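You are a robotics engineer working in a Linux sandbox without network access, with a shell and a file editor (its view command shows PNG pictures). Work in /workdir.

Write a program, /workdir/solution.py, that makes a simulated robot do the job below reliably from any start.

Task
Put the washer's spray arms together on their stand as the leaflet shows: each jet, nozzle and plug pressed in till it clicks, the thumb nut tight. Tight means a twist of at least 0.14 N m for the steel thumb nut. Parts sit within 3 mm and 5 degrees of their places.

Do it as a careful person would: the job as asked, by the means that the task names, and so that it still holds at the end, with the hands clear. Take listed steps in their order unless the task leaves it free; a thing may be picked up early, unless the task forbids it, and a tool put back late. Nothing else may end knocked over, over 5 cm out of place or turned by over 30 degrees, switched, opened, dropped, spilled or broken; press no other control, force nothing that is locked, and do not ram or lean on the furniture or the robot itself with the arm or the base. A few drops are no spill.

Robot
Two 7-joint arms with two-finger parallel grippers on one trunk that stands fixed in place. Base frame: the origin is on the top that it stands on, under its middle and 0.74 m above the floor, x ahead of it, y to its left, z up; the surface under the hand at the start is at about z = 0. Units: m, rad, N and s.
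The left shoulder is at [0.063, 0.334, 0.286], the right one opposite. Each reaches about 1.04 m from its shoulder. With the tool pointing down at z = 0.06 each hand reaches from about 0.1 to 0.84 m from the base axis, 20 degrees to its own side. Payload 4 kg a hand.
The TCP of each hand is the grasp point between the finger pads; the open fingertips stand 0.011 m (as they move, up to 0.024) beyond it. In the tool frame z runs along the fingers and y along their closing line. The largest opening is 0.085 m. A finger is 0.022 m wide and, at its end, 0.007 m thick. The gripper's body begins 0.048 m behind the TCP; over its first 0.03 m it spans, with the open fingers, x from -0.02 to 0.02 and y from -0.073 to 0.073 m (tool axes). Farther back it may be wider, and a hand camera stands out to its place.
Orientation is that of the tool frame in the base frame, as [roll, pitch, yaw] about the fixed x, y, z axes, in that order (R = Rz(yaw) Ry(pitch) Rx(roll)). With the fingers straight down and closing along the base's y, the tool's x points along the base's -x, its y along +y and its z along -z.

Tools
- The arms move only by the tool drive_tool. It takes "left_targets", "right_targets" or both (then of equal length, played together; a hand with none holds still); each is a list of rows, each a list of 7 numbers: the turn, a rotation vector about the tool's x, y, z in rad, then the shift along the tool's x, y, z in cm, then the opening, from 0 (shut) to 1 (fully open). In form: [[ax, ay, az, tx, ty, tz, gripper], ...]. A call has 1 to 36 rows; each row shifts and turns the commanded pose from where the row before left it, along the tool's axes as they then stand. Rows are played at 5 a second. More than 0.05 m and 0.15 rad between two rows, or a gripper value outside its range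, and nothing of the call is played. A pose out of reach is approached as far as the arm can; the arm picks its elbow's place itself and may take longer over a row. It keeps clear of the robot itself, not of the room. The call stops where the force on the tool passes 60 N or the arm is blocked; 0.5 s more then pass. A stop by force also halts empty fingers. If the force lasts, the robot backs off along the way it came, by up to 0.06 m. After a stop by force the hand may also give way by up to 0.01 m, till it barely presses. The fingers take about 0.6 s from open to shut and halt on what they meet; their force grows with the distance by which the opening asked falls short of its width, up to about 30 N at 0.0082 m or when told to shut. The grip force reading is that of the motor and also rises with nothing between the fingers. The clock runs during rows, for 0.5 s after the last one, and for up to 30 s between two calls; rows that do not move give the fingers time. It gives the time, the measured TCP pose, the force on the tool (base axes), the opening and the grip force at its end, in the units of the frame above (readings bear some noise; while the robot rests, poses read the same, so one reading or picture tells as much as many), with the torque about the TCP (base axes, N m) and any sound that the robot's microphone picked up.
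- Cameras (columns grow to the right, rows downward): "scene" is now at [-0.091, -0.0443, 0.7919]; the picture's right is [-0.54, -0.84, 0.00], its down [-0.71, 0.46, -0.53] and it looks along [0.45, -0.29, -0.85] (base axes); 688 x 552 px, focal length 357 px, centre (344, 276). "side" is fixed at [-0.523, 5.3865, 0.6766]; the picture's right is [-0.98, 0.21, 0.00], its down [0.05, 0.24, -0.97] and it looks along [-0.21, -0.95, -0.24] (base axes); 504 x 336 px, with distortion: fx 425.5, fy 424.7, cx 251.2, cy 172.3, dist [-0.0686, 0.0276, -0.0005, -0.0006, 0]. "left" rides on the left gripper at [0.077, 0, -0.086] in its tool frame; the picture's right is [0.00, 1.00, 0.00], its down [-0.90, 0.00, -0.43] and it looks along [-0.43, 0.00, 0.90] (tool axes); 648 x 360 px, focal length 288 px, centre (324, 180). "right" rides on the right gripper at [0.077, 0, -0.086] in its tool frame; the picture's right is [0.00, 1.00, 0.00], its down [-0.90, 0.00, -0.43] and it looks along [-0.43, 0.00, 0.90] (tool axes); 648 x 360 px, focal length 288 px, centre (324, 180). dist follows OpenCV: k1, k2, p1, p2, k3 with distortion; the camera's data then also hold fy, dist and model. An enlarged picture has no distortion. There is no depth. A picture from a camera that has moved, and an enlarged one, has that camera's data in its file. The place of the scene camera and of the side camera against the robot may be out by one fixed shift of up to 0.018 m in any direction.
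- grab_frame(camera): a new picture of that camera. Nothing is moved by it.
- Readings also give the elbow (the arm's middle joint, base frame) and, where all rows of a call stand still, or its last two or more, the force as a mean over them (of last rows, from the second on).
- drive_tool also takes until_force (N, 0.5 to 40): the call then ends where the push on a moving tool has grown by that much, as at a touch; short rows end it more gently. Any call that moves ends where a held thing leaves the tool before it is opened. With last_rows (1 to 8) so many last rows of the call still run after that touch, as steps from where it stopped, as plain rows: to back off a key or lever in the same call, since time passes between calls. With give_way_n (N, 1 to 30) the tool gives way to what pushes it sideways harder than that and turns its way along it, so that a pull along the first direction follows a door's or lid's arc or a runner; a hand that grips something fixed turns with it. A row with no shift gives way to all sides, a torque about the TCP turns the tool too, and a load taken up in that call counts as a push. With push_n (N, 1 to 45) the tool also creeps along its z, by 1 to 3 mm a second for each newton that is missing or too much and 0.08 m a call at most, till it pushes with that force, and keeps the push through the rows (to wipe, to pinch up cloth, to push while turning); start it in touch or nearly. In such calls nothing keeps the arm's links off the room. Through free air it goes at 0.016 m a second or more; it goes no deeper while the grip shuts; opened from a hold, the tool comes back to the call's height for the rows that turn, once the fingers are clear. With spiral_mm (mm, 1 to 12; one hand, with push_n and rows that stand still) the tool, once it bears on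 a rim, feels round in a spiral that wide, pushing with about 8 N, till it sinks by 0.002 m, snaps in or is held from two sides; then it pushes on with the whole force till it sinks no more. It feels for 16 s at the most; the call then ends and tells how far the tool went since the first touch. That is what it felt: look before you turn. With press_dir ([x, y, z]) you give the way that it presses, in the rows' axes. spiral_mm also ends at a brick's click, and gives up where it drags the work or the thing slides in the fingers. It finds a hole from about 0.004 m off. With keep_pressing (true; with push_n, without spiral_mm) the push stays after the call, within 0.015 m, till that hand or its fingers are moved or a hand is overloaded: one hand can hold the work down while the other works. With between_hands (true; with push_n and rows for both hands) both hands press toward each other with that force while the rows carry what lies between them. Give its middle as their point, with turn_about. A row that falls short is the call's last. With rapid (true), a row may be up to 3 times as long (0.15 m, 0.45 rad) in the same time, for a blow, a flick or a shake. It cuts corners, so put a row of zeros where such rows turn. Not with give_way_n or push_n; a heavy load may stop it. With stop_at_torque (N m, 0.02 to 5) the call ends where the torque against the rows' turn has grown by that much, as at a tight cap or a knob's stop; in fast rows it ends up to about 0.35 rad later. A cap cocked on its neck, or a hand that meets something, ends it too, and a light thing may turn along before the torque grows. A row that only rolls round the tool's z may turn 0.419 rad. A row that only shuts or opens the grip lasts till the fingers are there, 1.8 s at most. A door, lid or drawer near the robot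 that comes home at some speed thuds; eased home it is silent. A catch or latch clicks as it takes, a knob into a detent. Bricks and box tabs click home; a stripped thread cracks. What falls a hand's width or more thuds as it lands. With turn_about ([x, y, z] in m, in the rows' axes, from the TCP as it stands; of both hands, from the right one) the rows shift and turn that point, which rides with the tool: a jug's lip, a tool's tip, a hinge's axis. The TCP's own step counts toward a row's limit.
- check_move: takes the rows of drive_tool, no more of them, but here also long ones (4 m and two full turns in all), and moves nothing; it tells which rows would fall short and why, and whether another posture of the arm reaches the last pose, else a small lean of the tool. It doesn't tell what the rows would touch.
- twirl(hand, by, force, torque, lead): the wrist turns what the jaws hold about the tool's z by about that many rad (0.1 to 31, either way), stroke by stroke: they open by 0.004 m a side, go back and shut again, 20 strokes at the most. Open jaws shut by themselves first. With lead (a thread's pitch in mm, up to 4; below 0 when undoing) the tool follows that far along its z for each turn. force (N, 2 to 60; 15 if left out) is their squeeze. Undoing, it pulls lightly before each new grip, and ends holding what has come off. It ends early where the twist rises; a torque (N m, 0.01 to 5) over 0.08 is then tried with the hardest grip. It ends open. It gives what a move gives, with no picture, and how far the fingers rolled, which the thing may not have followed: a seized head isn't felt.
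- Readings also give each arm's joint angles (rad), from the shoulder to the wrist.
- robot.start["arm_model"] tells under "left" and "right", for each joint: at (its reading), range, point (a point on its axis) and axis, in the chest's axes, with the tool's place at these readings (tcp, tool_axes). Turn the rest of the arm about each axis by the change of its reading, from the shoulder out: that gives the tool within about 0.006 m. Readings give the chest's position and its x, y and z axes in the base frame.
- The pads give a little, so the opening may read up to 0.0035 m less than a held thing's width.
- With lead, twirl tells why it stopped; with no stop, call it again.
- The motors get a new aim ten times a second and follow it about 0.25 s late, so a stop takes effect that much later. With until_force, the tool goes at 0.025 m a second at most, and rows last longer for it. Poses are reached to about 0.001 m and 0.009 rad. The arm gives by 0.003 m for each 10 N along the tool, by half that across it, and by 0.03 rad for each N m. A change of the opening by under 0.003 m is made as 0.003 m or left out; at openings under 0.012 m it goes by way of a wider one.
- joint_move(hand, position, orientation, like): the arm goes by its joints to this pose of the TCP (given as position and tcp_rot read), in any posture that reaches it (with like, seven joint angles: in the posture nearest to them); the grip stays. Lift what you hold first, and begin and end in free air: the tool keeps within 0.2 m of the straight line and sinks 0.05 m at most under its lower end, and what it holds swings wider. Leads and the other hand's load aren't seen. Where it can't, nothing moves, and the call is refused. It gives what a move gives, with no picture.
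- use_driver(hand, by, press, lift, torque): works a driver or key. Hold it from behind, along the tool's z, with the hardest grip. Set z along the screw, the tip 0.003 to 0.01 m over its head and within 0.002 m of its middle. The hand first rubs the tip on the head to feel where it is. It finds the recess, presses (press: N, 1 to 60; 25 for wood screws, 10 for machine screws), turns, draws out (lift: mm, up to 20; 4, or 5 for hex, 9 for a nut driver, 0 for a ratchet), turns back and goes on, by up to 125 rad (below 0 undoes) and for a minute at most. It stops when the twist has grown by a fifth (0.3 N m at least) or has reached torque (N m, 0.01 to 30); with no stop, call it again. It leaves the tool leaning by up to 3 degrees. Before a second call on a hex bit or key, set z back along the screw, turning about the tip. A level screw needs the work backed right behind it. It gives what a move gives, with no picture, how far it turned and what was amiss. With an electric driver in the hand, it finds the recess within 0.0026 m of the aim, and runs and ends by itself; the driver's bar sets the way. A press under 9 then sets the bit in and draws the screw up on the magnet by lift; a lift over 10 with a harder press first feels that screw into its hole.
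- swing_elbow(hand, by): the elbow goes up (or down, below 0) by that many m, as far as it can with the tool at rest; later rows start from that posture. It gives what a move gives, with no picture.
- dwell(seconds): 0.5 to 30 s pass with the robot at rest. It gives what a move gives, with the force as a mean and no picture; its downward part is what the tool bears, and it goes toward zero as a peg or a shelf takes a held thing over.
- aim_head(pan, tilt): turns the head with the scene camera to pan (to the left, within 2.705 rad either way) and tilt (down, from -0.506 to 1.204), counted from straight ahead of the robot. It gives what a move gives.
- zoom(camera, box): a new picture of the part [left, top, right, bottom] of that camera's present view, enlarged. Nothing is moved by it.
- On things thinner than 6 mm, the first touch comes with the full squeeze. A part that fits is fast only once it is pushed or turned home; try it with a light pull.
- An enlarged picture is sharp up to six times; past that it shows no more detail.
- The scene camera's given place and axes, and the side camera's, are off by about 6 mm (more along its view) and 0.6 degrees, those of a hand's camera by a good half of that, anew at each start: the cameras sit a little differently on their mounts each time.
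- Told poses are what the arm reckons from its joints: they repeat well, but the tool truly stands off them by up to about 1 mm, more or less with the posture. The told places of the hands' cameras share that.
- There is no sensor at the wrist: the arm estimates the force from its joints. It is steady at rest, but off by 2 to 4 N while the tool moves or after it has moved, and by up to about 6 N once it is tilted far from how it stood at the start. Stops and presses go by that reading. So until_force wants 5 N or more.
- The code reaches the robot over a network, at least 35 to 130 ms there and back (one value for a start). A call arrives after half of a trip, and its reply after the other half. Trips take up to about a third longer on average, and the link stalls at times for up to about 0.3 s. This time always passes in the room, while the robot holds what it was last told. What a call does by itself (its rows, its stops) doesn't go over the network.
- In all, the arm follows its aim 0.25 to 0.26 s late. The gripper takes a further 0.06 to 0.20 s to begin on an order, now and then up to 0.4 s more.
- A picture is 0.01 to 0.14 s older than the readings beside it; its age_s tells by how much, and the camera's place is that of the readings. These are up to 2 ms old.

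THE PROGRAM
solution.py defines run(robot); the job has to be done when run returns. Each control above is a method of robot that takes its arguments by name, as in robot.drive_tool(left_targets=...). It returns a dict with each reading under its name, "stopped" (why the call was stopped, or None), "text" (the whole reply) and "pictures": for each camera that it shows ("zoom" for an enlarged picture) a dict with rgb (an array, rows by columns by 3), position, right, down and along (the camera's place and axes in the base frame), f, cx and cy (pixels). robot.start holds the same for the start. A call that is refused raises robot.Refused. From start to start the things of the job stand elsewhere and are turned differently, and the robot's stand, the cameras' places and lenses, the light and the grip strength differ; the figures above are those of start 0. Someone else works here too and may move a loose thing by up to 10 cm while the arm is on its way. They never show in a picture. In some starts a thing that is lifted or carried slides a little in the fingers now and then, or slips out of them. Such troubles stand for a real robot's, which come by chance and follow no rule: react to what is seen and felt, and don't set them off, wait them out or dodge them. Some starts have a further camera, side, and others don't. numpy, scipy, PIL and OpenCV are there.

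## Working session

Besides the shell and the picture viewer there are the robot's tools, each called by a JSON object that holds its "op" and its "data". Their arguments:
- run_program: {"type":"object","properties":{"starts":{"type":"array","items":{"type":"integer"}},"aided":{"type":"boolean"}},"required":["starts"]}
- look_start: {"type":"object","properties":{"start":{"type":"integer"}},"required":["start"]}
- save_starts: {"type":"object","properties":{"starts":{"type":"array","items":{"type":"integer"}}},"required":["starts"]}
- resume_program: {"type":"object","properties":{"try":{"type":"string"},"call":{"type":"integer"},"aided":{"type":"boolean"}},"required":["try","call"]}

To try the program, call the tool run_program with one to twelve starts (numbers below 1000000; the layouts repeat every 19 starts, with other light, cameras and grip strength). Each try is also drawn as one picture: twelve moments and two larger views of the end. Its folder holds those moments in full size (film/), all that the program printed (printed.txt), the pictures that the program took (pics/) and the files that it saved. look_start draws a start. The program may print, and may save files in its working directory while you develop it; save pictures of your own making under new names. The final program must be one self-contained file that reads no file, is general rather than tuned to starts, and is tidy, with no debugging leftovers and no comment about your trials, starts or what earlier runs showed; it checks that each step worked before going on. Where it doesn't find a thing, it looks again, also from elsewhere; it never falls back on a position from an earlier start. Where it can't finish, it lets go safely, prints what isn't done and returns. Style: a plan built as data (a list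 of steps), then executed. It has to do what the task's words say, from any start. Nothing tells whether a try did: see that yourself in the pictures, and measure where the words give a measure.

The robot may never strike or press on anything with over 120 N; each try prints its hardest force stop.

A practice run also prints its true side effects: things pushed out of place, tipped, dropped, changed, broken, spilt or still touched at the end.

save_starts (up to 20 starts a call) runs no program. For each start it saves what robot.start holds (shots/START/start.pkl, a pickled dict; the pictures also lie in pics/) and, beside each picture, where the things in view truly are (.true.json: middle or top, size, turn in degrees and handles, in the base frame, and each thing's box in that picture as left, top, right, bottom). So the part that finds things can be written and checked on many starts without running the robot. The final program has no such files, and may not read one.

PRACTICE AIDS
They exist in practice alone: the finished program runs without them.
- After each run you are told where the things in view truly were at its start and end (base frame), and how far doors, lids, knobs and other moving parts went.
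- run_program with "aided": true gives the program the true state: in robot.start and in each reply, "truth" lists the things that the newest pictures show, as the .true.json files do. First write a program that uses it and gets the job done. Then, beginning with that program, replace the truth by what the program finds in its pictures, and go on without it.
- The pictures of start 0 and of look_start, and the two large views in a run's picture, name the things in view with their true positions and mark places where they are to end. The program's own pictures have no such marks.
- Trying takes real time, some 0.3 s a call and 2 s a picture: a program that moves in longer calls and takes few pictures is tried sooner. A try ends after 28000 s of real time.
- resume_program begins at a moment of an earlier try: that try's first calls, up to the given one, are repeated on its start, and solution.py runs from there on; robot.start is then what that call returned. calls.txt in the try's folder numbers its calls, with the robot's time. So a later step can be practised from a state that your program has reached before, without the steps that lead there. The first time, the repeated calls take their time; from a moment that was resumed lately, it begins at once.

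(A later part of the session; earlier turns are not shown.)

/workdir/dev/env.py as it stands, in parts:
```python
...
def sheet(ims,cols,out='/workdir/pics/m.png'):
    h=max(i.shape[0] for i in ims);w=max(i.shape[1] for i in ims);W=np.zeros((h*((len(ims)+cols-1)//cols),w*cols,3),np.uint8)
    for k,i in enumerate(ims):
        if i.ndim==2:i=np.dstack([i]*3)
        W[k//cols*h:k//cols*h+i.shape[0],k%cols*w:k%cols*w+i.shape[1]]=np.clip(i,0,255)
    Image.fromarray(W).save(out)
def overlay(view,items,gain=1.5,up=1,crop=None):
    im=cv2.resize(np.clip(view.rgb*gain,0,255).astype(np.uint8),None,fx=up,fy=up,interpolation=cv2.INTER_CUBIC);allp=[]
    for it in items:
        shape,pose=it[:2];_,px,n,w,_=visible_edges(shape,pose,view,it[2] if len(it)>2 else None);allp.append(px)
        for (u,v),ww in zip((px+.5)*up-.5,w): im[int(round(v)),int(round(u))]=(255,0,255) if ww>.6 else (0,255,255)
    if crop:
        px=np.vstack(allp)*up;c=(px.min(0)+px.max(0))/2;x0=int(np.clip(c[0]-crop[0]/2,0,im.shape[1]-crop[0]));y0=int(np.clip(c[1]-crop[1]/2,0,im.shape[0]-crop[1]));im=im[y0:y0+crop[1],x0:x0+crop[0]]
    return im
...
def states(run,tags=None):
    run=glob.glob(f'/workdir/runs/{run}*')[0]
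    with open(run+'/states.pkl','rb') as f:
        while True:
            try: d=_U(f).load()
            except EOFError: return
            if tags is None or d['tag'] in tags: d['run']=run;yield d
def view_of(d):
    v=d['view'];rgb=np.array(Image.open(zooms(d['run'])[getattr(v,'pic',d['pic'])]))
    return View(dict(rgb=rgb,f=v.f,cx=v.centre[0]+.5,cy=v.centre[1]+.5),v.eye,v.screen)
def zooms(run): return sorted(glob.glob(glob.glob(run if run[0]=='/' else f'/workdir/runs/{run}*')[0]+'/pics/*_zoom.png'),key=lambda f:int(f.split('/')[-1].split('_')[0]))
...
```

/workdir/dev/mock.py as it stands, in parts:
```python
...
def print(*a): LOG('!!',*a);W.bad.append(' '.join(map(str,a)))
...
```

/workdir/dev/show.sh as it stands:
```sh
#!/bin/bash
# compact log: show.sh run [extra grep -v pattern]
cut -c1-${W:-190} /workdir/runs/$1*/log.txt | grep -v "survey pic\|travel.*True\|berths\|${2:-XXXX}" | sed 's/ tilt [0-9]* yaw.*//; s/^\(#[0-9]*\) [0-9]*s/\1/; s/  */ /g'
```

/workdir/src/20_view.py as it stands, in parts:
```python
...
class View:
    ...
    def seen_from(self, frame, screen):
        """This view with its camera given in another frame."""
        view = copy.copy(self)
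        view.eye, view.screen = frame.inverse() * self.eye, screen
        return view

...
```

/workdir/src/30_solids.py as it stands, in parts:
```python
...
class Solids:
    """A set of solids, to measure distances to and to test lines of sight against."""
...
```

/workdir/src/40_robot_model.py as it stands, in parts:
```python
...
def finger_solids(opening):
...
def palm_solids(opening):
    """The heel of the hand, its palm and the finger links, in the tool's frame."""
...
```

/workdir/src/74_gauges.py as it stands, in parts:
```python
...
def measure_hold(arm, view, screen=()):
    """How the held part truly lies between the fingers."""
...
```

```bash
cd /workdir && cat src/72_planner.py src/62_grasps.py
```

```text
# ---------------------------------------------------------------- choosing arms, grasps and poses

HOVER_GAP = 0.008
DROP = 0.012  # how high over the table a part may be let go
SWEEP_LEANS = (0.0, 0.15, -0.15, 0.4, -0.4, 0.6, -0.6, -0.72, 0.8, 1.0, 1.15)
ROUNDABOUT = 20.0  # the cost of a berth from which a part has to be moved once more

# The tool goes straight from `hover` to `pose` with the fingers at `opening`; from the hover its camera sees `watch`.
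# It then takes the thing by a grasp, or else sweeps it along a way.
Move = namedtuple("Move", "cost arm pose hover opening watch thing grasp way", defaults=((), None, None, None))


def seat_hover(seat):
    """How high over its seat a part is held to be lined up."""
    return seat.kind.stem + HOVER_GAP if seat.kind.form == "peg" else SPINDLE_TOP + 0.02 - seat.pose.p[2]


def held_by(move):
    """The thing that a move takes, in the tool's frame; a sleeve's upper end is the one toward the hand."""
    kind, pose = move.thing.kind, move.pose.inverse() * move.grasp.lie
    is_upside_down = kind is SLEEVE and pose.R[2, 2] > 0
    return Thing(kind, pose * Pose((0.0, 0.0, kind.height), about_y(math.pi)) if is_upside_down else pose)


def manner(move):
    """A key that is the same for all moves after which an arm holds a part alike."""
    held = held_by(move)
    return move.arm, *np.round(20 * held.axis), *np.round(500 * held.pose.p)


class Planner:
    """Ranks the moves that are possible on the bench as it is known now, with the other arm at home."""

    def __init__(self, bench, arms, shunned, extra=()):
        self.bench, self.shunned, self.extra = bench, shunned, list(extra)
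        self.arms, self.feet = [arm for arm in arms if arm.is_calibrated], [arm.foot for arm in arms]
        self.obstacles = {arm: arm.obstacles(extra, arm.other.home) for arm in arms}
        self.seat_costs = {}

    def journey(self, arm, pose):
        distance, angle = arm.pose.apart(pose)
        return 0.6 * min(distance, 0.3) + 0.25 * min(angle, 0.6) + 0.05 * angle + 0.4 * (not arm.other.is_parked)

    def strain(self, move):
        """What a move costs by its nearness to things and to the joints' ends; None if it cannot be made."""
        arm, (for_hand, for_links) = move.arm, self.obstacles[move.arm]
        ease = arm.ease(move.pose, for_links)
        if ease < 0.06 or hand_gap(move.pose, move.opening, for_hand) < 0.0003:
            return None
        ease, gap = min(ease, arm.ease(move.hover, for_links)), 0.005
        if ease < 0.06 or len(move.watch) and for_hand.hide(move.hover.out(arm.mount.p), move.watch).any():
            return None
        lifted = move.pose.shifted(0.005 * unit(move.hover.p - move.pose.p))
        for pose in [lifted] + straight(lifted, move.hover, 0.012):
            gap = min(gap, hand_gap(pose, move.opening, for_hand))
            if gap < 0.0003:
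                return None
        failures = sum(one.arm is arm and one.pose.is_near(move.pose, 0.02, 0.1) for one in self.shunned)
        return 3 * max(0.0, 0.4 - ease) + 200 * (0.005 - gap) + 1.5 * failures if failures < 3 else None

    def ranked(self, moves, strain=None):
        """The possible ones of the moves, the cheapest first; each is examined only when it may be next."""
        waiting = []
        for number, move in enumerate(sorted(moves, key=lambda move: move.cost)):
            while waiting and waiting[0][0] <= move.cost:
                yield heapq.heappop(waiting)[-1]
            extra = (strain or self.strain)(move)
            if extra is not None:
                heapq.heappush(waiting, (move.cost + extra, number, move._replace(cost=move.cost + extra)))
        yield from (entry[-1] for entry in sorted(waiting))

    def best(self, moves, strain=None):
        return next(self.ranked(moves, strain), None)

    # fitting

    def seatings(self, arm, held, width, seat, from_here=True):
        """Moves that bring a held part to its seat. A peg that is already in the hand may go in a little aslant."""
        kind, tool, tip = seat.kind, held.pose.inverse(), Pose(-seat.kind.stem * UP)
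        if held.axis[2] > (-0.98 if kind is NUT else -0.5):
            return
        turns = (0.0, math.pi) if kind.form == "bar" else YAWS - yaw_and_lean(tool)[0] - seat.pose.yaw
        slants = (0.0, 0.07, -0.07) if kind.form == "peg" and from_here else (0.0,)
        watch = seat.pose.out([0.004 * heading(a) + 0.0015 * UP for a in YAWS[::6]]) if kind.form == "peg" else ()
        for angle, slant in itertools.product(turns, slants):
            goal = seat.pose * flat_pose(0, 0, angle) * tip * Pose(R=turn(slant * tool.R[:, 1])) * tip.inverse()
            pose, short = placing(held, width, goal.raised(0.25 * kind.stem), seat.pose.p[2])
            if short < (0.75 * kind.stem - 0.003 if kind.form == "peg" else 0.004):
                hover = (goal * tool).raised(seat_hover(seat))
                cost = self.journey(arm, hover) + 30 * abs(slant) if from_here else 0.0
                yield Move(cost, arm, pose, hover, width + 0.007, watch)

    def seat_cost(self, move, seat):
        """What it costs to fit a part that was taken by this move; None if that cannot be done."""
        key = manner(move)
        if key not in self.seat_costs:
            best = self.best(self.seatings(move.arm, held_by(move), move.grasp.width, seat, from_here=False))
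            self.seat_costs[key] = best and best.cost
        return self.seat_costs[key]

    def presses(self, peg):
        """Moves that set the shut fingers on the head of a peg that stands in its hole."""
        top = peg.pose.out((0.0, 0.0, peg.kind.height))
        for arm, yaw, lean in itertools.product(self.arms, YAWS, (0.0, 0.35, -0.35, 0.7, -0.7)):
            axes = tool_axes(yaw, lean)
            tip = (-np.sign(lean) * (PAD_HALF_WIDTH - 0.001), 0.0, fingertip(0.0))
            pose = Pose(top + 0.002 * UP - axes @ tip, axes)
            hover = pose.raised(0.024)
            yield Move(self.journey(arm, hover) + 1.5 * abs(lean), arm, pose, hover, 0.0, [top + 0.002 * UP])

    def turnings(self, seat):
        """Moves that set the open fingers round the nut."""
        width = 2 * seat.kind.radius
        for arm, yaw in itertools.product(self.arms, YAWS):
            pose = Pose(seat.pose.p, tool_axes(yaw)).raised(0.004 + fingertip(width))
            yield Move(self.journey(arm, pose), arm, pose, pose.raised(0.036), width + 0.014)

    def viewings(self, seat):
        """Moves from which a camera shows a seat on the spindle."""
        for arm, yaw, lean in itertools.product(self.arms, YAWS, (-0.2, -0.4)):
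            pose = Pose(seat.pose.p, tool_axes(yaw, lean)).at_height(SPINDLE_TOP + 0.04)
            watch = [seat.middle + (seat.kind.radius + 0.003) * heading(yaw)]
            yield Move(self.journey(arm, pose), arm, pose, pose, arm.opening, watch)

    # taking and laying down

    def picks(self, thing, source=all_grasps, from_here=True):
        """Moves that take a thing by the grasps of a source."""
        watch = [(*thing.middle[:2], thing.points[:, 2].max() + 0.001)]
        rise = 0.09 if thing.kind.form == "bar" else 0.035
        level = self.bench.level_under(thing)
        for grasp in source(thing, level if thing.foot < level + 0.004 else thing.foot):
            hovers = [(0.0, grasp.pose.raised(rise))]
            if grasp.pose.R[2, 2] > -0.95:
                hovers.append((0.3, grasp.pose.shifted(-(rise + 0.01) * grasp.pose.R[:, 2])))
            for arm, (slanted, hover), (narrow, gap) in itertools.product(self.arms, hovers, ((0.0, 0.012), (0.3, 0.007))):
                cost = grasp.cost + slanted + narrow + (self.journey(arm, hover) if from_here else 0.0)
                yield Move(cost, arm, grasp.pose, hover, grasp.width + gap, watch, thing, grasp)

    def direct_pick(self, things, seat, from_here=True):
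        """The best move that takes one of the things in such a way that it can be fitted at once."""
        def strain(move):
            costs = [self.seat_cost(move, seat)]
            costs += [self.strain(move)] if costs[0] is not None else []
            return None if None in costs else sum(costs)

        return self.best([move for thing in things for move in self.picks(thing, fitting_grasps, from_here)], strain)

    def berths(self, seat, origin):
        """Free places on the table, each with the cost of going by it, where a part lies well to be fitted."""
        bench, kind, goal = self.bench, seat.kind, seat.pose.p
        solids = Solids(bench.solids() + self.extra + self.feet)
        spots = bench.stand.out(Chart(WORK_AREA[0] + 0.1, WORK_AREA[1] - 0.1, 0.04).points(0.0).reshape(-1, 3))
        spots = spots[solids.distances(spots).min(0) > 0.045]
        detours = np.linalg.norm(spots - origin, axis=1) + 1.3 * np.linalg.norm(spots - goal, axis=1)
        found = []
        for index in np.argsort(detours):
            for angle in YAWS[::2] if kind.form != "washer" else (0.0,):
                lying = resting(kind, spots[index], heading(angle), 0.0)
                thing = Thing(kind, lying if kind.form == "peg" else flat_pose(*spots[index, :2], angle))
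                if solids.clearance(thing.points) > 0.025 and bench.holds(thing.points, 0.05).all():
                    pick = self.direct_pick([thing], seat, from_here=False)
                    found.append(((pick.cost if pick else ROUNDABOUT) + 2 * detours[index], thing))
            if sum(cost < ROUNDABOUT for cost, _ in found) > (25 if kind.form == "washer" else 90):
                break
        return found

    def shut_in(self, kind):
        """The loose parts of a kind that lie too close to the extra solids to be taken with ease."""
        near = [thing for thing in self.bench.of_kind(kind) if Solids(self.extra).clearance(thing.points, 0, 0.1) < 0.1]
        picks = [self.best(self.picks(thing, from_here=False)) for thing in near]
        return [thing for thing, pick in zip(near, picks) if pick is None or pick.cost > 0.8]

    def layings(self, arm, held, width, berths, start, drop=DROP):
        """Moves that lay a held part down at one of the berths, letting go no more than `drop` over it."""
        for cost, berth in berths:
            if held.kind.form == "washer":
                goals = [berth.pose * flat_pose(0, 0, angle) for angle in YAWS[::3]]
            else:
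                goals = rolled(held, berth.pose) if berth.is_lying else [berth.pose]
            for goal in goals:
                pose, short = placing(held, width, goal.raised(0.0003), 0.0)
                if short < drop:
                    yield Move(cost + 0.15 * start.apart(pose)[1] + 600 * short, arm, pose, pose.raised(0.03),
                               width + 0.01, (), Thing(held.kind, goal))

    def shifting_pick(self, things, berths, source=all_grasps):
        """The best move that takes one of the things in such a way that it can be laid down at a berth; where that
        can be, right down and at a berth from which it can be fitted."""
        ranked = self.ranked(move for thing in things for move in self.picks(thing, source))
        handy = [berth for berth in berths if berth[0] < ROUNDABOUT]
        for moves, usable, drop in zip(itertools.tee(ranked, 3), (handy, handy, berths), (0.003, DROP, DROP)):
            tried = set()
            for move in moves:
                if manner(move) not in tried:
                    if self.best(self.layings(move.arm, held_by(move), move.grasp.width, usable, move.pose, drop)):
                        return move
                    tried.add(manner(move))
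        return None

    def free_ways(self, thing):
        """The ways along which a thing, which this planner does not know of, may be pushed to where it can be taken."""
        solids = Solids(self.bench.solids() + self.extra + self.feet)
        body = thing.points[thing.points[:, 2] > thing.foot + 0.003]
        least = min(0.0, solids.clearance(body) - 0.001)
        for angle in YAWS[::2]:
            for length in np.arange(0.015, 0.15, 0.015):
                after = Thing(thing.kind, thing.pose.shifted(length * heading(angle)))
                if solids.clearance(body + length * heading(angle)) < least or not self.bench.holds(after.middle):
                    break
                if length > 0.025 and solids.clearance(after.points + 0.01 * UP) > 0.008:
                    if any(self.strain(move) is not None for move in self.picks(after, from_here=False)):
                        yield (length + 0.015) * heading(angle)
                        break

    def sweeps(self, thing, ways):
        """Moves that set the shut fingers behind a thing, to push it along one of the ways; best with a flat side."""
        level, top, fingers = self.bench.level_under(thing), thing.points[:, 2].max(), hand_balls(0)[0][0]
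        middle = (thing.points.min(0) + thing.points.max(0)) / 2
        for yaw, lean in itertools.product(YAWS, SWEEP_LEANS):
            over = pinch(middle, level + 0.002, yaw, lean, 0.0)
            tips = over.out(fingers)
            tips = tips[tips[:, 2] < top + 0.002]
            for way, aside in itertools.product(ways, (0.0, 0.007, -0.007)):
                along, across = unit(way), cross(UP, unit(way))
                foremost = tips[tips @ along > (tips @ along).max() - 0.003].mean(0)
                pose = over.shifted(((thing.points @ along).min() - (tips @ along).max() - 0.004) * along
                                    + ((middle - foremost) @ across + aside) * across)
                skew = abs(math.sin(2 * (yaw - math.atan2(way[1], way[0]))))
                cost = 20 * np.linalg.norm(way) + abs(lean) + 50 * abs(aside) + 2 * skew
                for arm, hover in itertools.product(self.arms, (pose.raised(0.035), pose.shifted(-0.045 * pose.R[:, 2]))):
                    yield Move(cost + self.journey(arm, hover), arm, pose, hover, 0.0, [(*middle[:2], top + 0.001)],
                               thing, way=way)

    def freeing_sweep(self, thing):
        """The best move that pushes a thing which no grasp reaches to where one does."""
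        with self.bench.without(thing):
            others = Planner(self.bench, self.arms, self.shunned, self.extra)
            ways = list(others.free_ways(thing))

        def strain(move):
            end, (for_hand, for_links) = move.pose.shifted(move.way), others.obstacles[move.arm]
            is_free = all(hand_gap(pose, 0.0, for_hand) > 0.0005 for pose in straight(move.pose, end, 0.008))
            return self.strain(move) if is_free and move.arm.ease(end, for_links) > 0.06 else None

        return self.best(self.sweeps(thing, ways), strain)

    def way_out(self, things, berths):
        """The best move that gets one of the things out of a tight spot: a pick, or else a sweep."""
        small = [thing for thing in things if thing.kind.form != "bar"]
        return (self.shifting_pick(things, berths) or self.shifting_pick(small, berths, tight_grasps)
                or next(filter(None, map(self.freeing_sweep, small)), None))
# ---------------------------------------------------------------- ways of holding a part

YAWS = np.arange(24) * math.pi / 12
FINGER_GAP = 0.0012
LEANS = (0.0, 0.27, -0.27, 0.52, -0.52, 0.66, -0.68, 0.8, 1.0)
FINE_LEANS = np.linspace(-0.75, 1.2, 27)

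# `lie` is the part's pose once the fingers have closed and drawn it straight.
Grasp = namedtuple("Grasp", "cost pose width lie")


def pinch(point, floor, yaw, lean, width, by_front=False):
    """The tool's pose with the pads' lowest corner at the height `floor`, and their middle (or their front edge)
    level with a point."""
    height, slope = point[2] - floor, max(math.tan(abs(lean)), 1e-6)
    back, front = -height * slope, min(height / slope, 2 * PAD_HALF_WIDTH / math.cos(lean) - height * slope)
    side, axes = math.copysign(1, lean), tool_axes(yaw, lean)
    corner = point - height * UP - side * (front if by_front else (back + front) / 2) * heading(yaw)
    return Pose(corner - axes @ (-side * PAD_HALF_WIDTH, 0.0, fingertip(width)), axes)


def bar_grasps(thing, level):
    """Grasps across a spray arm, near its middle; the high ones clear the stand's plate."""
    kind, width = thing.kind, 2 * thing.kind.radius
    offsets = (0.0, 0.01, -0.01, 0.02, -0.02, 0.03, -0.03) + (0.05, -0.05, 0.08, -0.08) * (kind is RINSE_ARM)
    for yaw, offset, lean, (high, floor) in itertools.product(
            (thing.pose.yaw, thing.pose.yaw + math.pi), offsets, (0.0, 0.2, -0.2, 0.4, -0.4, 0.6),
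            ((0.0, 0.002), (1.0, PLATE_TOP + 0.002))):
        point = (*thing.pose.p[:2], level + 0.65 * kind.height + high * 0.002) + offset * heading(yaw)
        cost = (45 if kind is WASH_ARM else 20) * abs(offset) + 1.2 * abs(lean) + high
        yield Grasp(cost, pinch(point, level + floor, yaw, lean, width), width, thing.pose)


def upright_grasps(thing, level, leans):
    kind, width = thing.kind, 2 * thing.kind.radius
    floor = level + max(0.0015, kind.height - 0.012)
    point = np.array([*thing.middle[:2], (floor + 2 * (level + kind.height)) / 3])
    for yaw, lean in itertools.product(YAWS, leans):
        yield Grasp(abs(lean), pinch(point, floor, yaw, lean, width), width, thing.pose)


def axis_point(thing, level, z):
    """A point on the axis of a thing that lies on its side."""
    return np.array([*thing.pose.out((0.0, 0.0, z))[:2], level + thing.kind.radius])


def lying_grasps(thing, level, leans):
    """Grasps across the barrel, also a little askew, and from end to end."""
    kind, width, floor = thing.kind, 2 * thing.kind.radius, level + FINGER_GAP
    stemward, centre = math.atan2(-thing.axis[1], -thing.axis[0]), Pose(axis_point(thing, level, kind.barrel / 2))
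    for side, skew, lean in itertools.product((0.0, math.pi), (0.0, 0.2, -0.2, 0.38, -0.38), leans):
        pose = pinch(centre.p, floor, stemward + side + skew, lean, width)
        lie = centre * flat_pose(0, 0, skew) * centre.inverse() * thing.pose
        yield Grasp(0.8 * abs(lean) + 3 * abs(skew), pose, width, lie)
    length = kind.height + kind.stem
    for side, lean in itertools.product((math.pi / 2, -math.pi / 2), leans) if abs(thing.axis[2]) < 0.2 else ():
        pose = pinch(axis_point(thing, level, kind.height - length / 2), floor, stemward + side, lean, length)
        yield Grasp(0.7 + 0.8 * abs(lean), pose, length, thing.pose)


def head_grasps(thing, level):
    """Grasps of a lying peg from behind its head, which leave the stem standing out."""
    kind, width, stemward = thing.kind, 2 * thing.kind.radius, math.atan2(-thing.axis[1], -thing.axis[0])
    for cost, lean in ((0.0, 0.9), (0.25, 1.02), (0.5, 0.78)):
        overhang = (2 * PAD_HALF_WIDTH * math.sin(lean) + FINGER_GAP - kind.radius) / math.tan(lean)
        front = axis_point(thing, level, float(np.clip(overhang + 0.0065 - kind.stem, 0.0042, 0.0056)))
        pose = pinch(front, level + FINGER_GAP, stemward, lean, width, by_front=True)
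        yield Grasp(cost, pose, width, thing.pose)


def fitting_grasps(thing, level):
    """The grasps after which a part can be fitted."""
    if thing.kind.form == "bar":
        return bar_grasps(thing, level)
    if thing.kind.form == "peg":
        return head_grasps(thing, level) if abs(thing.axis[2]) < 0.2 else ()
    return () if thing.is_lying else upright_grasps(thing, level, (0.0,) if thing.kind is NUT else LEANS)


def all_grasps(thing, level):
    if thing.kind.form == "bar":
        return bar_grasps(thing, level)
    if thing.is_lying:
        return itertools.chain(lying_grasps(thing, level, LEANS), fitting_grasps(thing, level))
    return upright_grasps(thing, level, LEANS)


def tight_grasps(thing, level):
    """Grasps for a small thing in a tight spot: in finer steps, and also with the edge of the pads."""
    for grasp in (lying_grasps if thing.is_lying else upright_grasps)(thing, level, FINE_LEANS):
        yaw, lean = yaw_and_lean(grasp.pose)
        for shift in (0.0, 0.004, -0.004, 0.0075, -0.0075) if abs(lean) < 0.35 else (0.0,):
            yield Grasp(grasp.cost + 100 * abs(shift), grasp.pose.shifted(shift * heading(yaw)), grasp.width, grasp.lie)


def finger_foot(pose, width):
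    """The height of the pads' lowest corner."""
    return min(pose.out((x, y, fingertip(width)))[2] for x in (-PAD_HALF_WIDTH, PAD_HALF_WIDTH)
               for y in (-width / 2, width / 2))


def placing(held, width, goal, level):
    """The tool's pose that brings a held part to a goal, or as close over it as keeps the fingers above a level;
    and by how much that falls short."""
    pose = goal * held.pose.inverse()
    short = max(0.0, level + 0.0009 - finger_foot(pose, width))
    return pose.raised(short), short


def rolled(held, pose):
    """A lying part's pose, rolled about its axis so that the fingers that hold it point down as far as they can;
    for one that is held by its ends, also with the fingers leaning."""
    fingers, down = held.pose.R[2], -pose.R[2]
    upright = math.atan2(down[1], down[0]) - math.atan2(fingers[1], fingers[0])
    leans = (0.0, 0.3, -0.3, 0.6, -0.6) if abs(held.axis[1]) > 0.7 else (0.0,)
    return [pose * flat_pose(0, 0, upright + lean) for lean in leans]
```

```bash
cd /workdir && W=200 dev/show.sh 041_start5 "feel short\|check" | awk -F'[# ]' '$2>715' | head -50; echo; W=200 dev/show.sh 041_start7 "feel short\|check" | awk -F'[# ]' '$2>770 && $2<801'; echo; W=220 dev/show.sh 041_start9 "feel short\|check" | awk -F'[# ]' '$2>385 && $2<450'
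```

```text
#726 gripped spacer sleeve -0.27 cost 0.27 w 26.0
#730 hold pic 109 sup 0.83 seen 1.00 size 0.3 moved [-0.2 -0.1 0.5] [ 0. -0.2 -0. ] 
#730 seat pic 109 sup 0.46 seen 0.24 size 0.0 shift [-1.2 -0.1 0.1] yaw 0.13
#735 lowered height 0.7
#738 seat pic 110 sup 0.58 seen 0.21 size -0.2 shift [-1.1 0.2 0.2] yaw 0.08
#738 seated pic 110 sup 0.82 seen 0.82 size 0.2 height 0.7 tilt 0.5 
#738 STEP fit the rinse arm (0, 0, 80) real 2051 cpu 331
#748 gripped rinse arm -0.20 cost 1.24 w 24.0
#752 hold pic 112 sup 0.24 seen 0.65 size -0.8 moved [ 0.8 0.1 -0.9] [-0.1 0.2 -0.8] 
#752 seat pic 112 sup 0.51 seen 0.23 size -0.0 shift [-1.6 0.3 0.2] yaw 0.04
#755 hold pic 113 sup 0.26 seen 0.71 size 0.9 moved [ 1. -0.6 2.1] [-0.3 -1.3 0.4] 
#755 seat pic 113 sup 0.51 seen 0.21 size -0.5 shift [-0.7 0.3 0.2] yaw 0.08
#756 >> joint_move {'hand': 'right', 'position': [0.3796194400956875, -0.14766042073689312, 0.17189731763148158], 'like': [0.4402719848930511, 0.424168289188132, 0.0, 1.814570677225261, -0.09506
#756 !! fit the rinse arm: the right arm was stopped: stopped (right hand): the held thing left the tool; the commanded pose is now the measured one
#757 !! the rinse arm has slipped from the fingers
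#760 seat pic 114 sup 0.40 seen 0.36 size -0.1 shift [-1.3 0.3 -0. ] yaw 0.16
#760 seated pic 114 sup 0.14 seen 0.92 size -0.4 height 3.8 tilt 2.1 
#760 !! fit the rinse arm: the rinse arm does not show in its place
#763 seat pic 115 sup 0.42 seen 0.37 size -0.2 shift [-1.2 0.4 0.1] yaw -0.06
#763 seated pic 115 sup 0.15 seen 0.91 size -0.1 height 1.4 tilt 0.6 
#763 !! fit the rinse arm: the rinse arm does not show in its place
#767 seat pic 116 sup 0.52 seen 0.36 size 0.1 shift [-1.5 0. 0.1] yaw 0.02
#767 seated pic 116 sup 0.15 seen 0.88 size 0.1 height 1.0 tilt 1.5 
#767 search rinse arm 1 [ 0.4 -0.2 0.1]
#776 !! fit the rinse arm: the rinse arm does not show in its place
#776 search rinse arm 1 None
#776 END real 2226 cpu 363

#774 hold pic 93 sup 0.60 seen 1.00 size -0.1 moved [ 0.3 -0.1 0.2] [-0.1 -0.4 0.1] 
#774 seat pic 93 sup 0.84 seen 0.23 size -0.7 shift [-2.2 0. 0.1] yaw 0.01
#777 hold pic 94 sup 0.60 seen 1.00 size -0.1 moved [ 0.1 0. -0. ] [ 0. 0.2 -0. ] 
#777 seat pic 94 sup 0.84 seen 0.23 size -0.8 shift [-2.1 -0.1 0.2] yaw 0.05
#783 bear left 1.3:0 1.4:2 1.4:6
#784 hold pic 95 sup 0.61 seen 1.00 size -0.1 moved [-0. 0. -0.1] [ 0.1 -0.3 -0.1] 
#784 seat pic 95 sup 0.79 seen 0.13 size -0.9 shift [-2.2 -0.2 0.3] yaw 0.15
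#784 sound -3.7473779920864474 [ 2.2 -3.7 3.1]
#793 bear left 1.2:0 2.1:1 2.6:2 3.5:3 4.1:5 4.6:8 5.6:9 6.6:12
#794 hold pic 96 sup 0.49 seen 0.79 size 1.0 moved [-1.5 -0. -0.6] [ 0.1 -15.9 -0.1] 
#794 seat pic 96 sup 0.67 seen 0.13 size -0.0 shift [-0.9 0.4 -0.1] yaw -0.27
#794 stuck False
#794 lowered height None
#795 !! fit the red nozzle: the red nozzle does not go in
#797 !! fit the red nozzle: there is no way to lay down the red nozzle
#799 !! fit the red nozzle: there is no way to lay down the red nozzle

#393 gripped orange jet 0.90 cost 1.38 w 16.7
#393 REFUSED joint_move it found no way there; nothing moved
#399 hold pic 62 sup 0.32 seen 1.00 size 0.3 moved [ 0.5 -0.2 0.4] [ 0.7 -0.4 -0.6] 
#399 seat pic 62 sup 0.67 seen 0.16 size 0.1 shift [ 0.6 -0.4 0. ] yaw 0.14
#408 bear left 1.3:0 2.2:0 2.8:1 3.2:1 3.4:3 4.2:7
#409 hold pic 63 sup 0.36 seen 1.00 size 0.7 moved [-1. -0.3 -0.4] [ 1.4 -6.6 -0.9] 
#409 seat pic 63 sup 0.58 seen 0.11 size -0.4 shift [0.2 0.2 0.4] yaw 0.13
#409 sound -3.3100403709257336 [-4. -2. 2.7]
#411 bear left 0.1:4
#412 hold pic 64 sup 0.38 seen 0.88 size 0.0 moved [0.2 0.5 0.3] [ 0.9 -0.1 -0.6] 
#412 seat pic 64 sup 0.63 seen 0.11 size -0.3 shift [0.1 0.3 0.3] yaw 0.19
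#412 sound -0.33636872472857343 [1.2 6. 2.1]
#417 bear left 0.9:0 1.7:1 1.7:3 1.7:7
#418 hold pic 65 sup 0.38 seen 0.88 size -0.8 moved [ 0.1 0.1 -0.3] [-0.4 2.5 0.3] 
#418 seat pic 65 sup 0.57 seen 0.11 size -0.4 shift [0. 0.5 0.1] yaw 0.12
#418 sound -0.1042922232657433 [-0.1 0.3 3.1]
#425 bear left 1.5:0 2.2:0 2.2:2 2.2:8 2.3:10 2.3:15
#426 hold pic 66 sup 0.44 seen 0.88 size -0.8 moved [-0.1 -0. -0.5] [ 0.3 -0.7 -0.2] 
#426 seat pic 66 sup 0.55 seen 0.11 size -0.3 shift [0.3 0.3 0.2] yaw 0.13
#426 stuck True
#426 lowered height 9.2
#433 seat pic 67 sup 0.69 seen 0.21 size 0.1 shift [ 2.6 -2. -0.6] yaw -0.19
#433 seated pic 67 sup 0.16 seen 1.00 size 0.8 height 7.4 tilt 1.4 
#433 !! fit the orange jet: the orange jet does not show in its place
#436 seat pic 68 sup 0.71 seen 0.22 size 0.1 shift [ 2.5 -1.8 -0.1] yaw -0.23
#436 seated pic 68 sup 0.19 seen 0.78 size -0.4 height 12.4 tilt 2.5 
#436 !! fit the orange jet: the orange jet does not show in its place
#439 seat pic 69 sup 0.75 seen 0.03 size 0.3 shift [ 2.5 0. -0.1] yaw -0.10
#439 seated pic 69 sup 0.25 seen 0.76 size 0.2 height 11.3 tilt 3.7 
#439 search orange jet 2 [0.4 0.3 0.1]
#442 !! fit the orange jet: the orange jet does not show in its place
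```

```bash
cd /workdir && cat > /tmp/v.py <<'E'
exec(open('/workdir/dev/env.py').read())
ims=[]
for run,pic in (('041_start5',None),('041_start9',None),('041_start12',None),('041_start7',None)):
    f=sorted(glob.glob(f'/workdir/runs/{run}/film/*'));print(f[-3:])
E
python3 /tmp/v.py
```

```text
['/workdir/runs/041_start5/film/09_924s.png', '/workdir/runs/041_start5/film/10_1265s.png', '/workdir/runs/041_start5/film/11_1411s.png']
['/workdir/runs/041_start9/film/09_979s.png', '/workdir/runs/041_start9/film/10_1364s.png', '/workdir/runs/041_start9/film/11_1491s.png']
['/workdir/runs/041_start12/film/09_1592s.png', '/workdir/runs/041_start12/film/10_1981s.png', '/workdir/runs/041_start12/film/11_2312s.png']
['/workdir/runs/041_start7/film/09_973s.png', '/workdir/runs/041_start7/film/10_1198s.png', '/workdir/runs/041_start7/film/11_1415s.png']
```

```bash
cd /workdir && cat >> dev/env.py <<'E'
def show_holds(cases,cols=2,gain=1.3,refit=False):
    ims=[]
    for run,pics in cases:
        for d in states(run,('hold',)):
            if d['pic'] in pics:
                v=view_of(d);arm=d['arm'];r=measure_hold(arm,v) if refit else d['result']
                own=v.seen_from(arm.pose,Solids(finger_solids(arm.width)+palm_solids(arm.width)))
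                im=overlay(own,[(arm.held.kind.shape,r.pose)],gain=gain)
                cv2.putText(im,'%s %d %.2f'%(run[4:],d['pic'],r.support),(5,20),0,.6,(0,255,0),1);ims.append(im)
    sheet(ims,cols)
E
cat > /tmp/v.py <<'E'
exec(open('/workdir/dev/env.py').read())
show_holds([('041_start5',(112,113)),('041_start7',(95,96)),('041_start9',(62,63,65,66))])
E
python3 /tmp/v.py
```

```text
(no output)
```

View /workdir/pics/m.png

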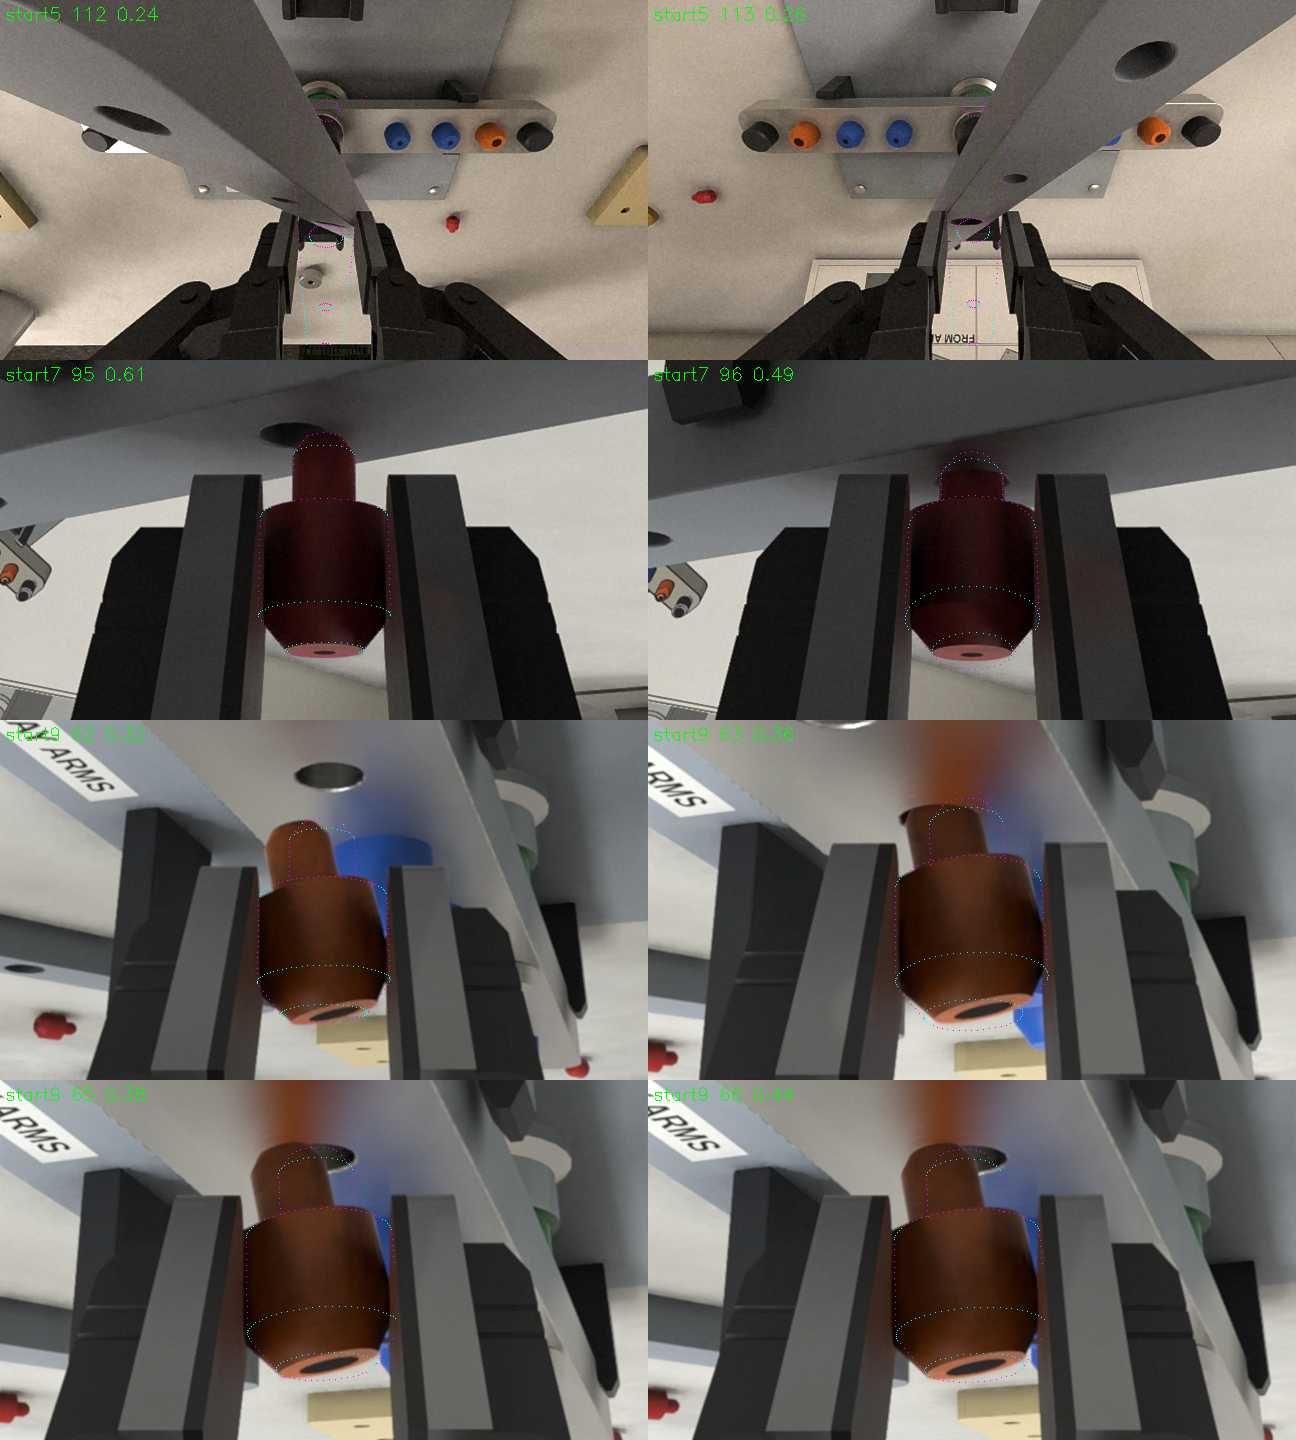

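```bash
cd /workdir && grep -n "^#7[45][0-9] " runs/041_start5/log.txt | cut -c1-200 | head -30; sed -n '745,760p' runs/041_start5/calls.txt | cut -c1-250; W=200 dev/show.sh 041_start12 "feel short\|check" | awk -F'[# ]' '$2>995 && $2<1080' | head -40
```

```text
394:#740 1336s  travel right True [ 436.  -307.6  123.7] yaw 12 lean -11 0.1s
395:#742 1336s   survey pic 111 4.2s loose 7 boards 2 ['m0.88 [-0.3  1.   0. ] ']
396:#745 1348s  feel short 1.0 F [ 1.3 -0.8  1.1] w 36.0
397:#748 1352s  gripped rinse arm -0.20 cost 1.24 w 24.0
398:#750 1356s  travel right True [ 379.1 -151.1  171.2] yaw 0 lean -11 0.4s
399:#752 1356s   hold pic 112 sup 0.24 seen 0.65 size -0.8 moved [ 0.8  0.1 -0.9] [-0.1  0.2 -0.8] 
400:#752 1356s   seat pic 112 sup 0.51 seen 0.23 size -0.0 shift [-1.6  0.3  0.2] yaw 0.04
401:#753 1365s  travel right True [ 370.5 -151.2  171.2] yaw -180 lean -11 0.2s
402:#755 1365s   hold pic 113 sup 0.26 seen 0.71 size 0.9 moved [ 1.  -0.6  2.1] [-0.3 -1.3  0.4] 
403:#755 1365s   seat pic 113 sup 0.51 seen 0.21 size -0.5 shift [-0.7  0.3  0.2] yaw 0.08
404:#756 1371s >> joint_move {'hand': 'right', 'position': [0.3796194400956875, -0.14766042073689312, 0.17189731763148158], 'like': [0.4402719848930511, 0.424168289188132, 0.0, 1.814570677225261, -0.0
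405:#756 1371s !! fit the rinse arm: the right arm was stopped: stopped (right hand): the held thing left the tool; the commanded pose is now the measured one
406:#757 1372s !! the rinse arm has slipped from the fingers
745 1348.2 s drive_tool
746 1349.2 s drive_tool
747 1350.5 s drive_tool
748 1351.5 s drive_tool
749 1353.5 s joint_move
750 1355.8 s joint_move
751 1355.9 s check_move
752 1356.0 s zoom
753 1365.3 s joint_move
754 1365.4 s check_move
755 1365.5 s zoom
756 1371.1 s joint_move
757 1372.0 s drive_tool
758 1372.8 s drive_tool
759 1372.9 s check_move
760 1373.1 s zoom
#998 >> drive_tool {} ['heard: snap']
#998 bear left 1.1:0 1.9:0 3.1:0 4.1:1(1.0,-0.3) 4.0:3 4.8:4 4.9:8 5.0:9 5.5:12 9.6:8
#998 felt -0.8
#999 STEP fit the brass bush (0, 0, 96) real 2311 cpu 303
#1011 gripped brass bush -0.27 cost 0.27 w 28.1
#1013 >> joint_move {'hand': 'right', 'position': [0.32699501206449255, -0.10329114279002707, 0.16548892474268476], 'like': [0.4674317679803688, 0.29717321901749905, 0.0, 2.069101459132536, -0.3
#1013 !! fit the brass bush: the right arm was stopped: stopped (right hand): the held thing left the tool; the commanded pose is now the measured one
#1014 !! the brass bush has slipped from the fingers
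#1014 search brass bush 1 [ 0.4 -0.3 0.1]
#1017 search brass bush 2 None
```

```bash
cd /workdir && cat > /tmp/v.py <<'E'
exec(open('/workdir/dev/env.py').read())
z=zooms('041_start5');z12=zooms('041_start12')
ims=[np.array(Image.open(z[i]))[...,:3] for i in (111,114)]
ims+=[np.array(Image.open(z12[i]))[...,:3] for i in (-1,-3)]
z9=zooms('041_start9');ims+=[np.array(Image.open(z9[i]))[...,:3] for i in (61,67)]
sheet(ims,2)
E
python3 /tmp/v.py
```

```text
(no output)
```

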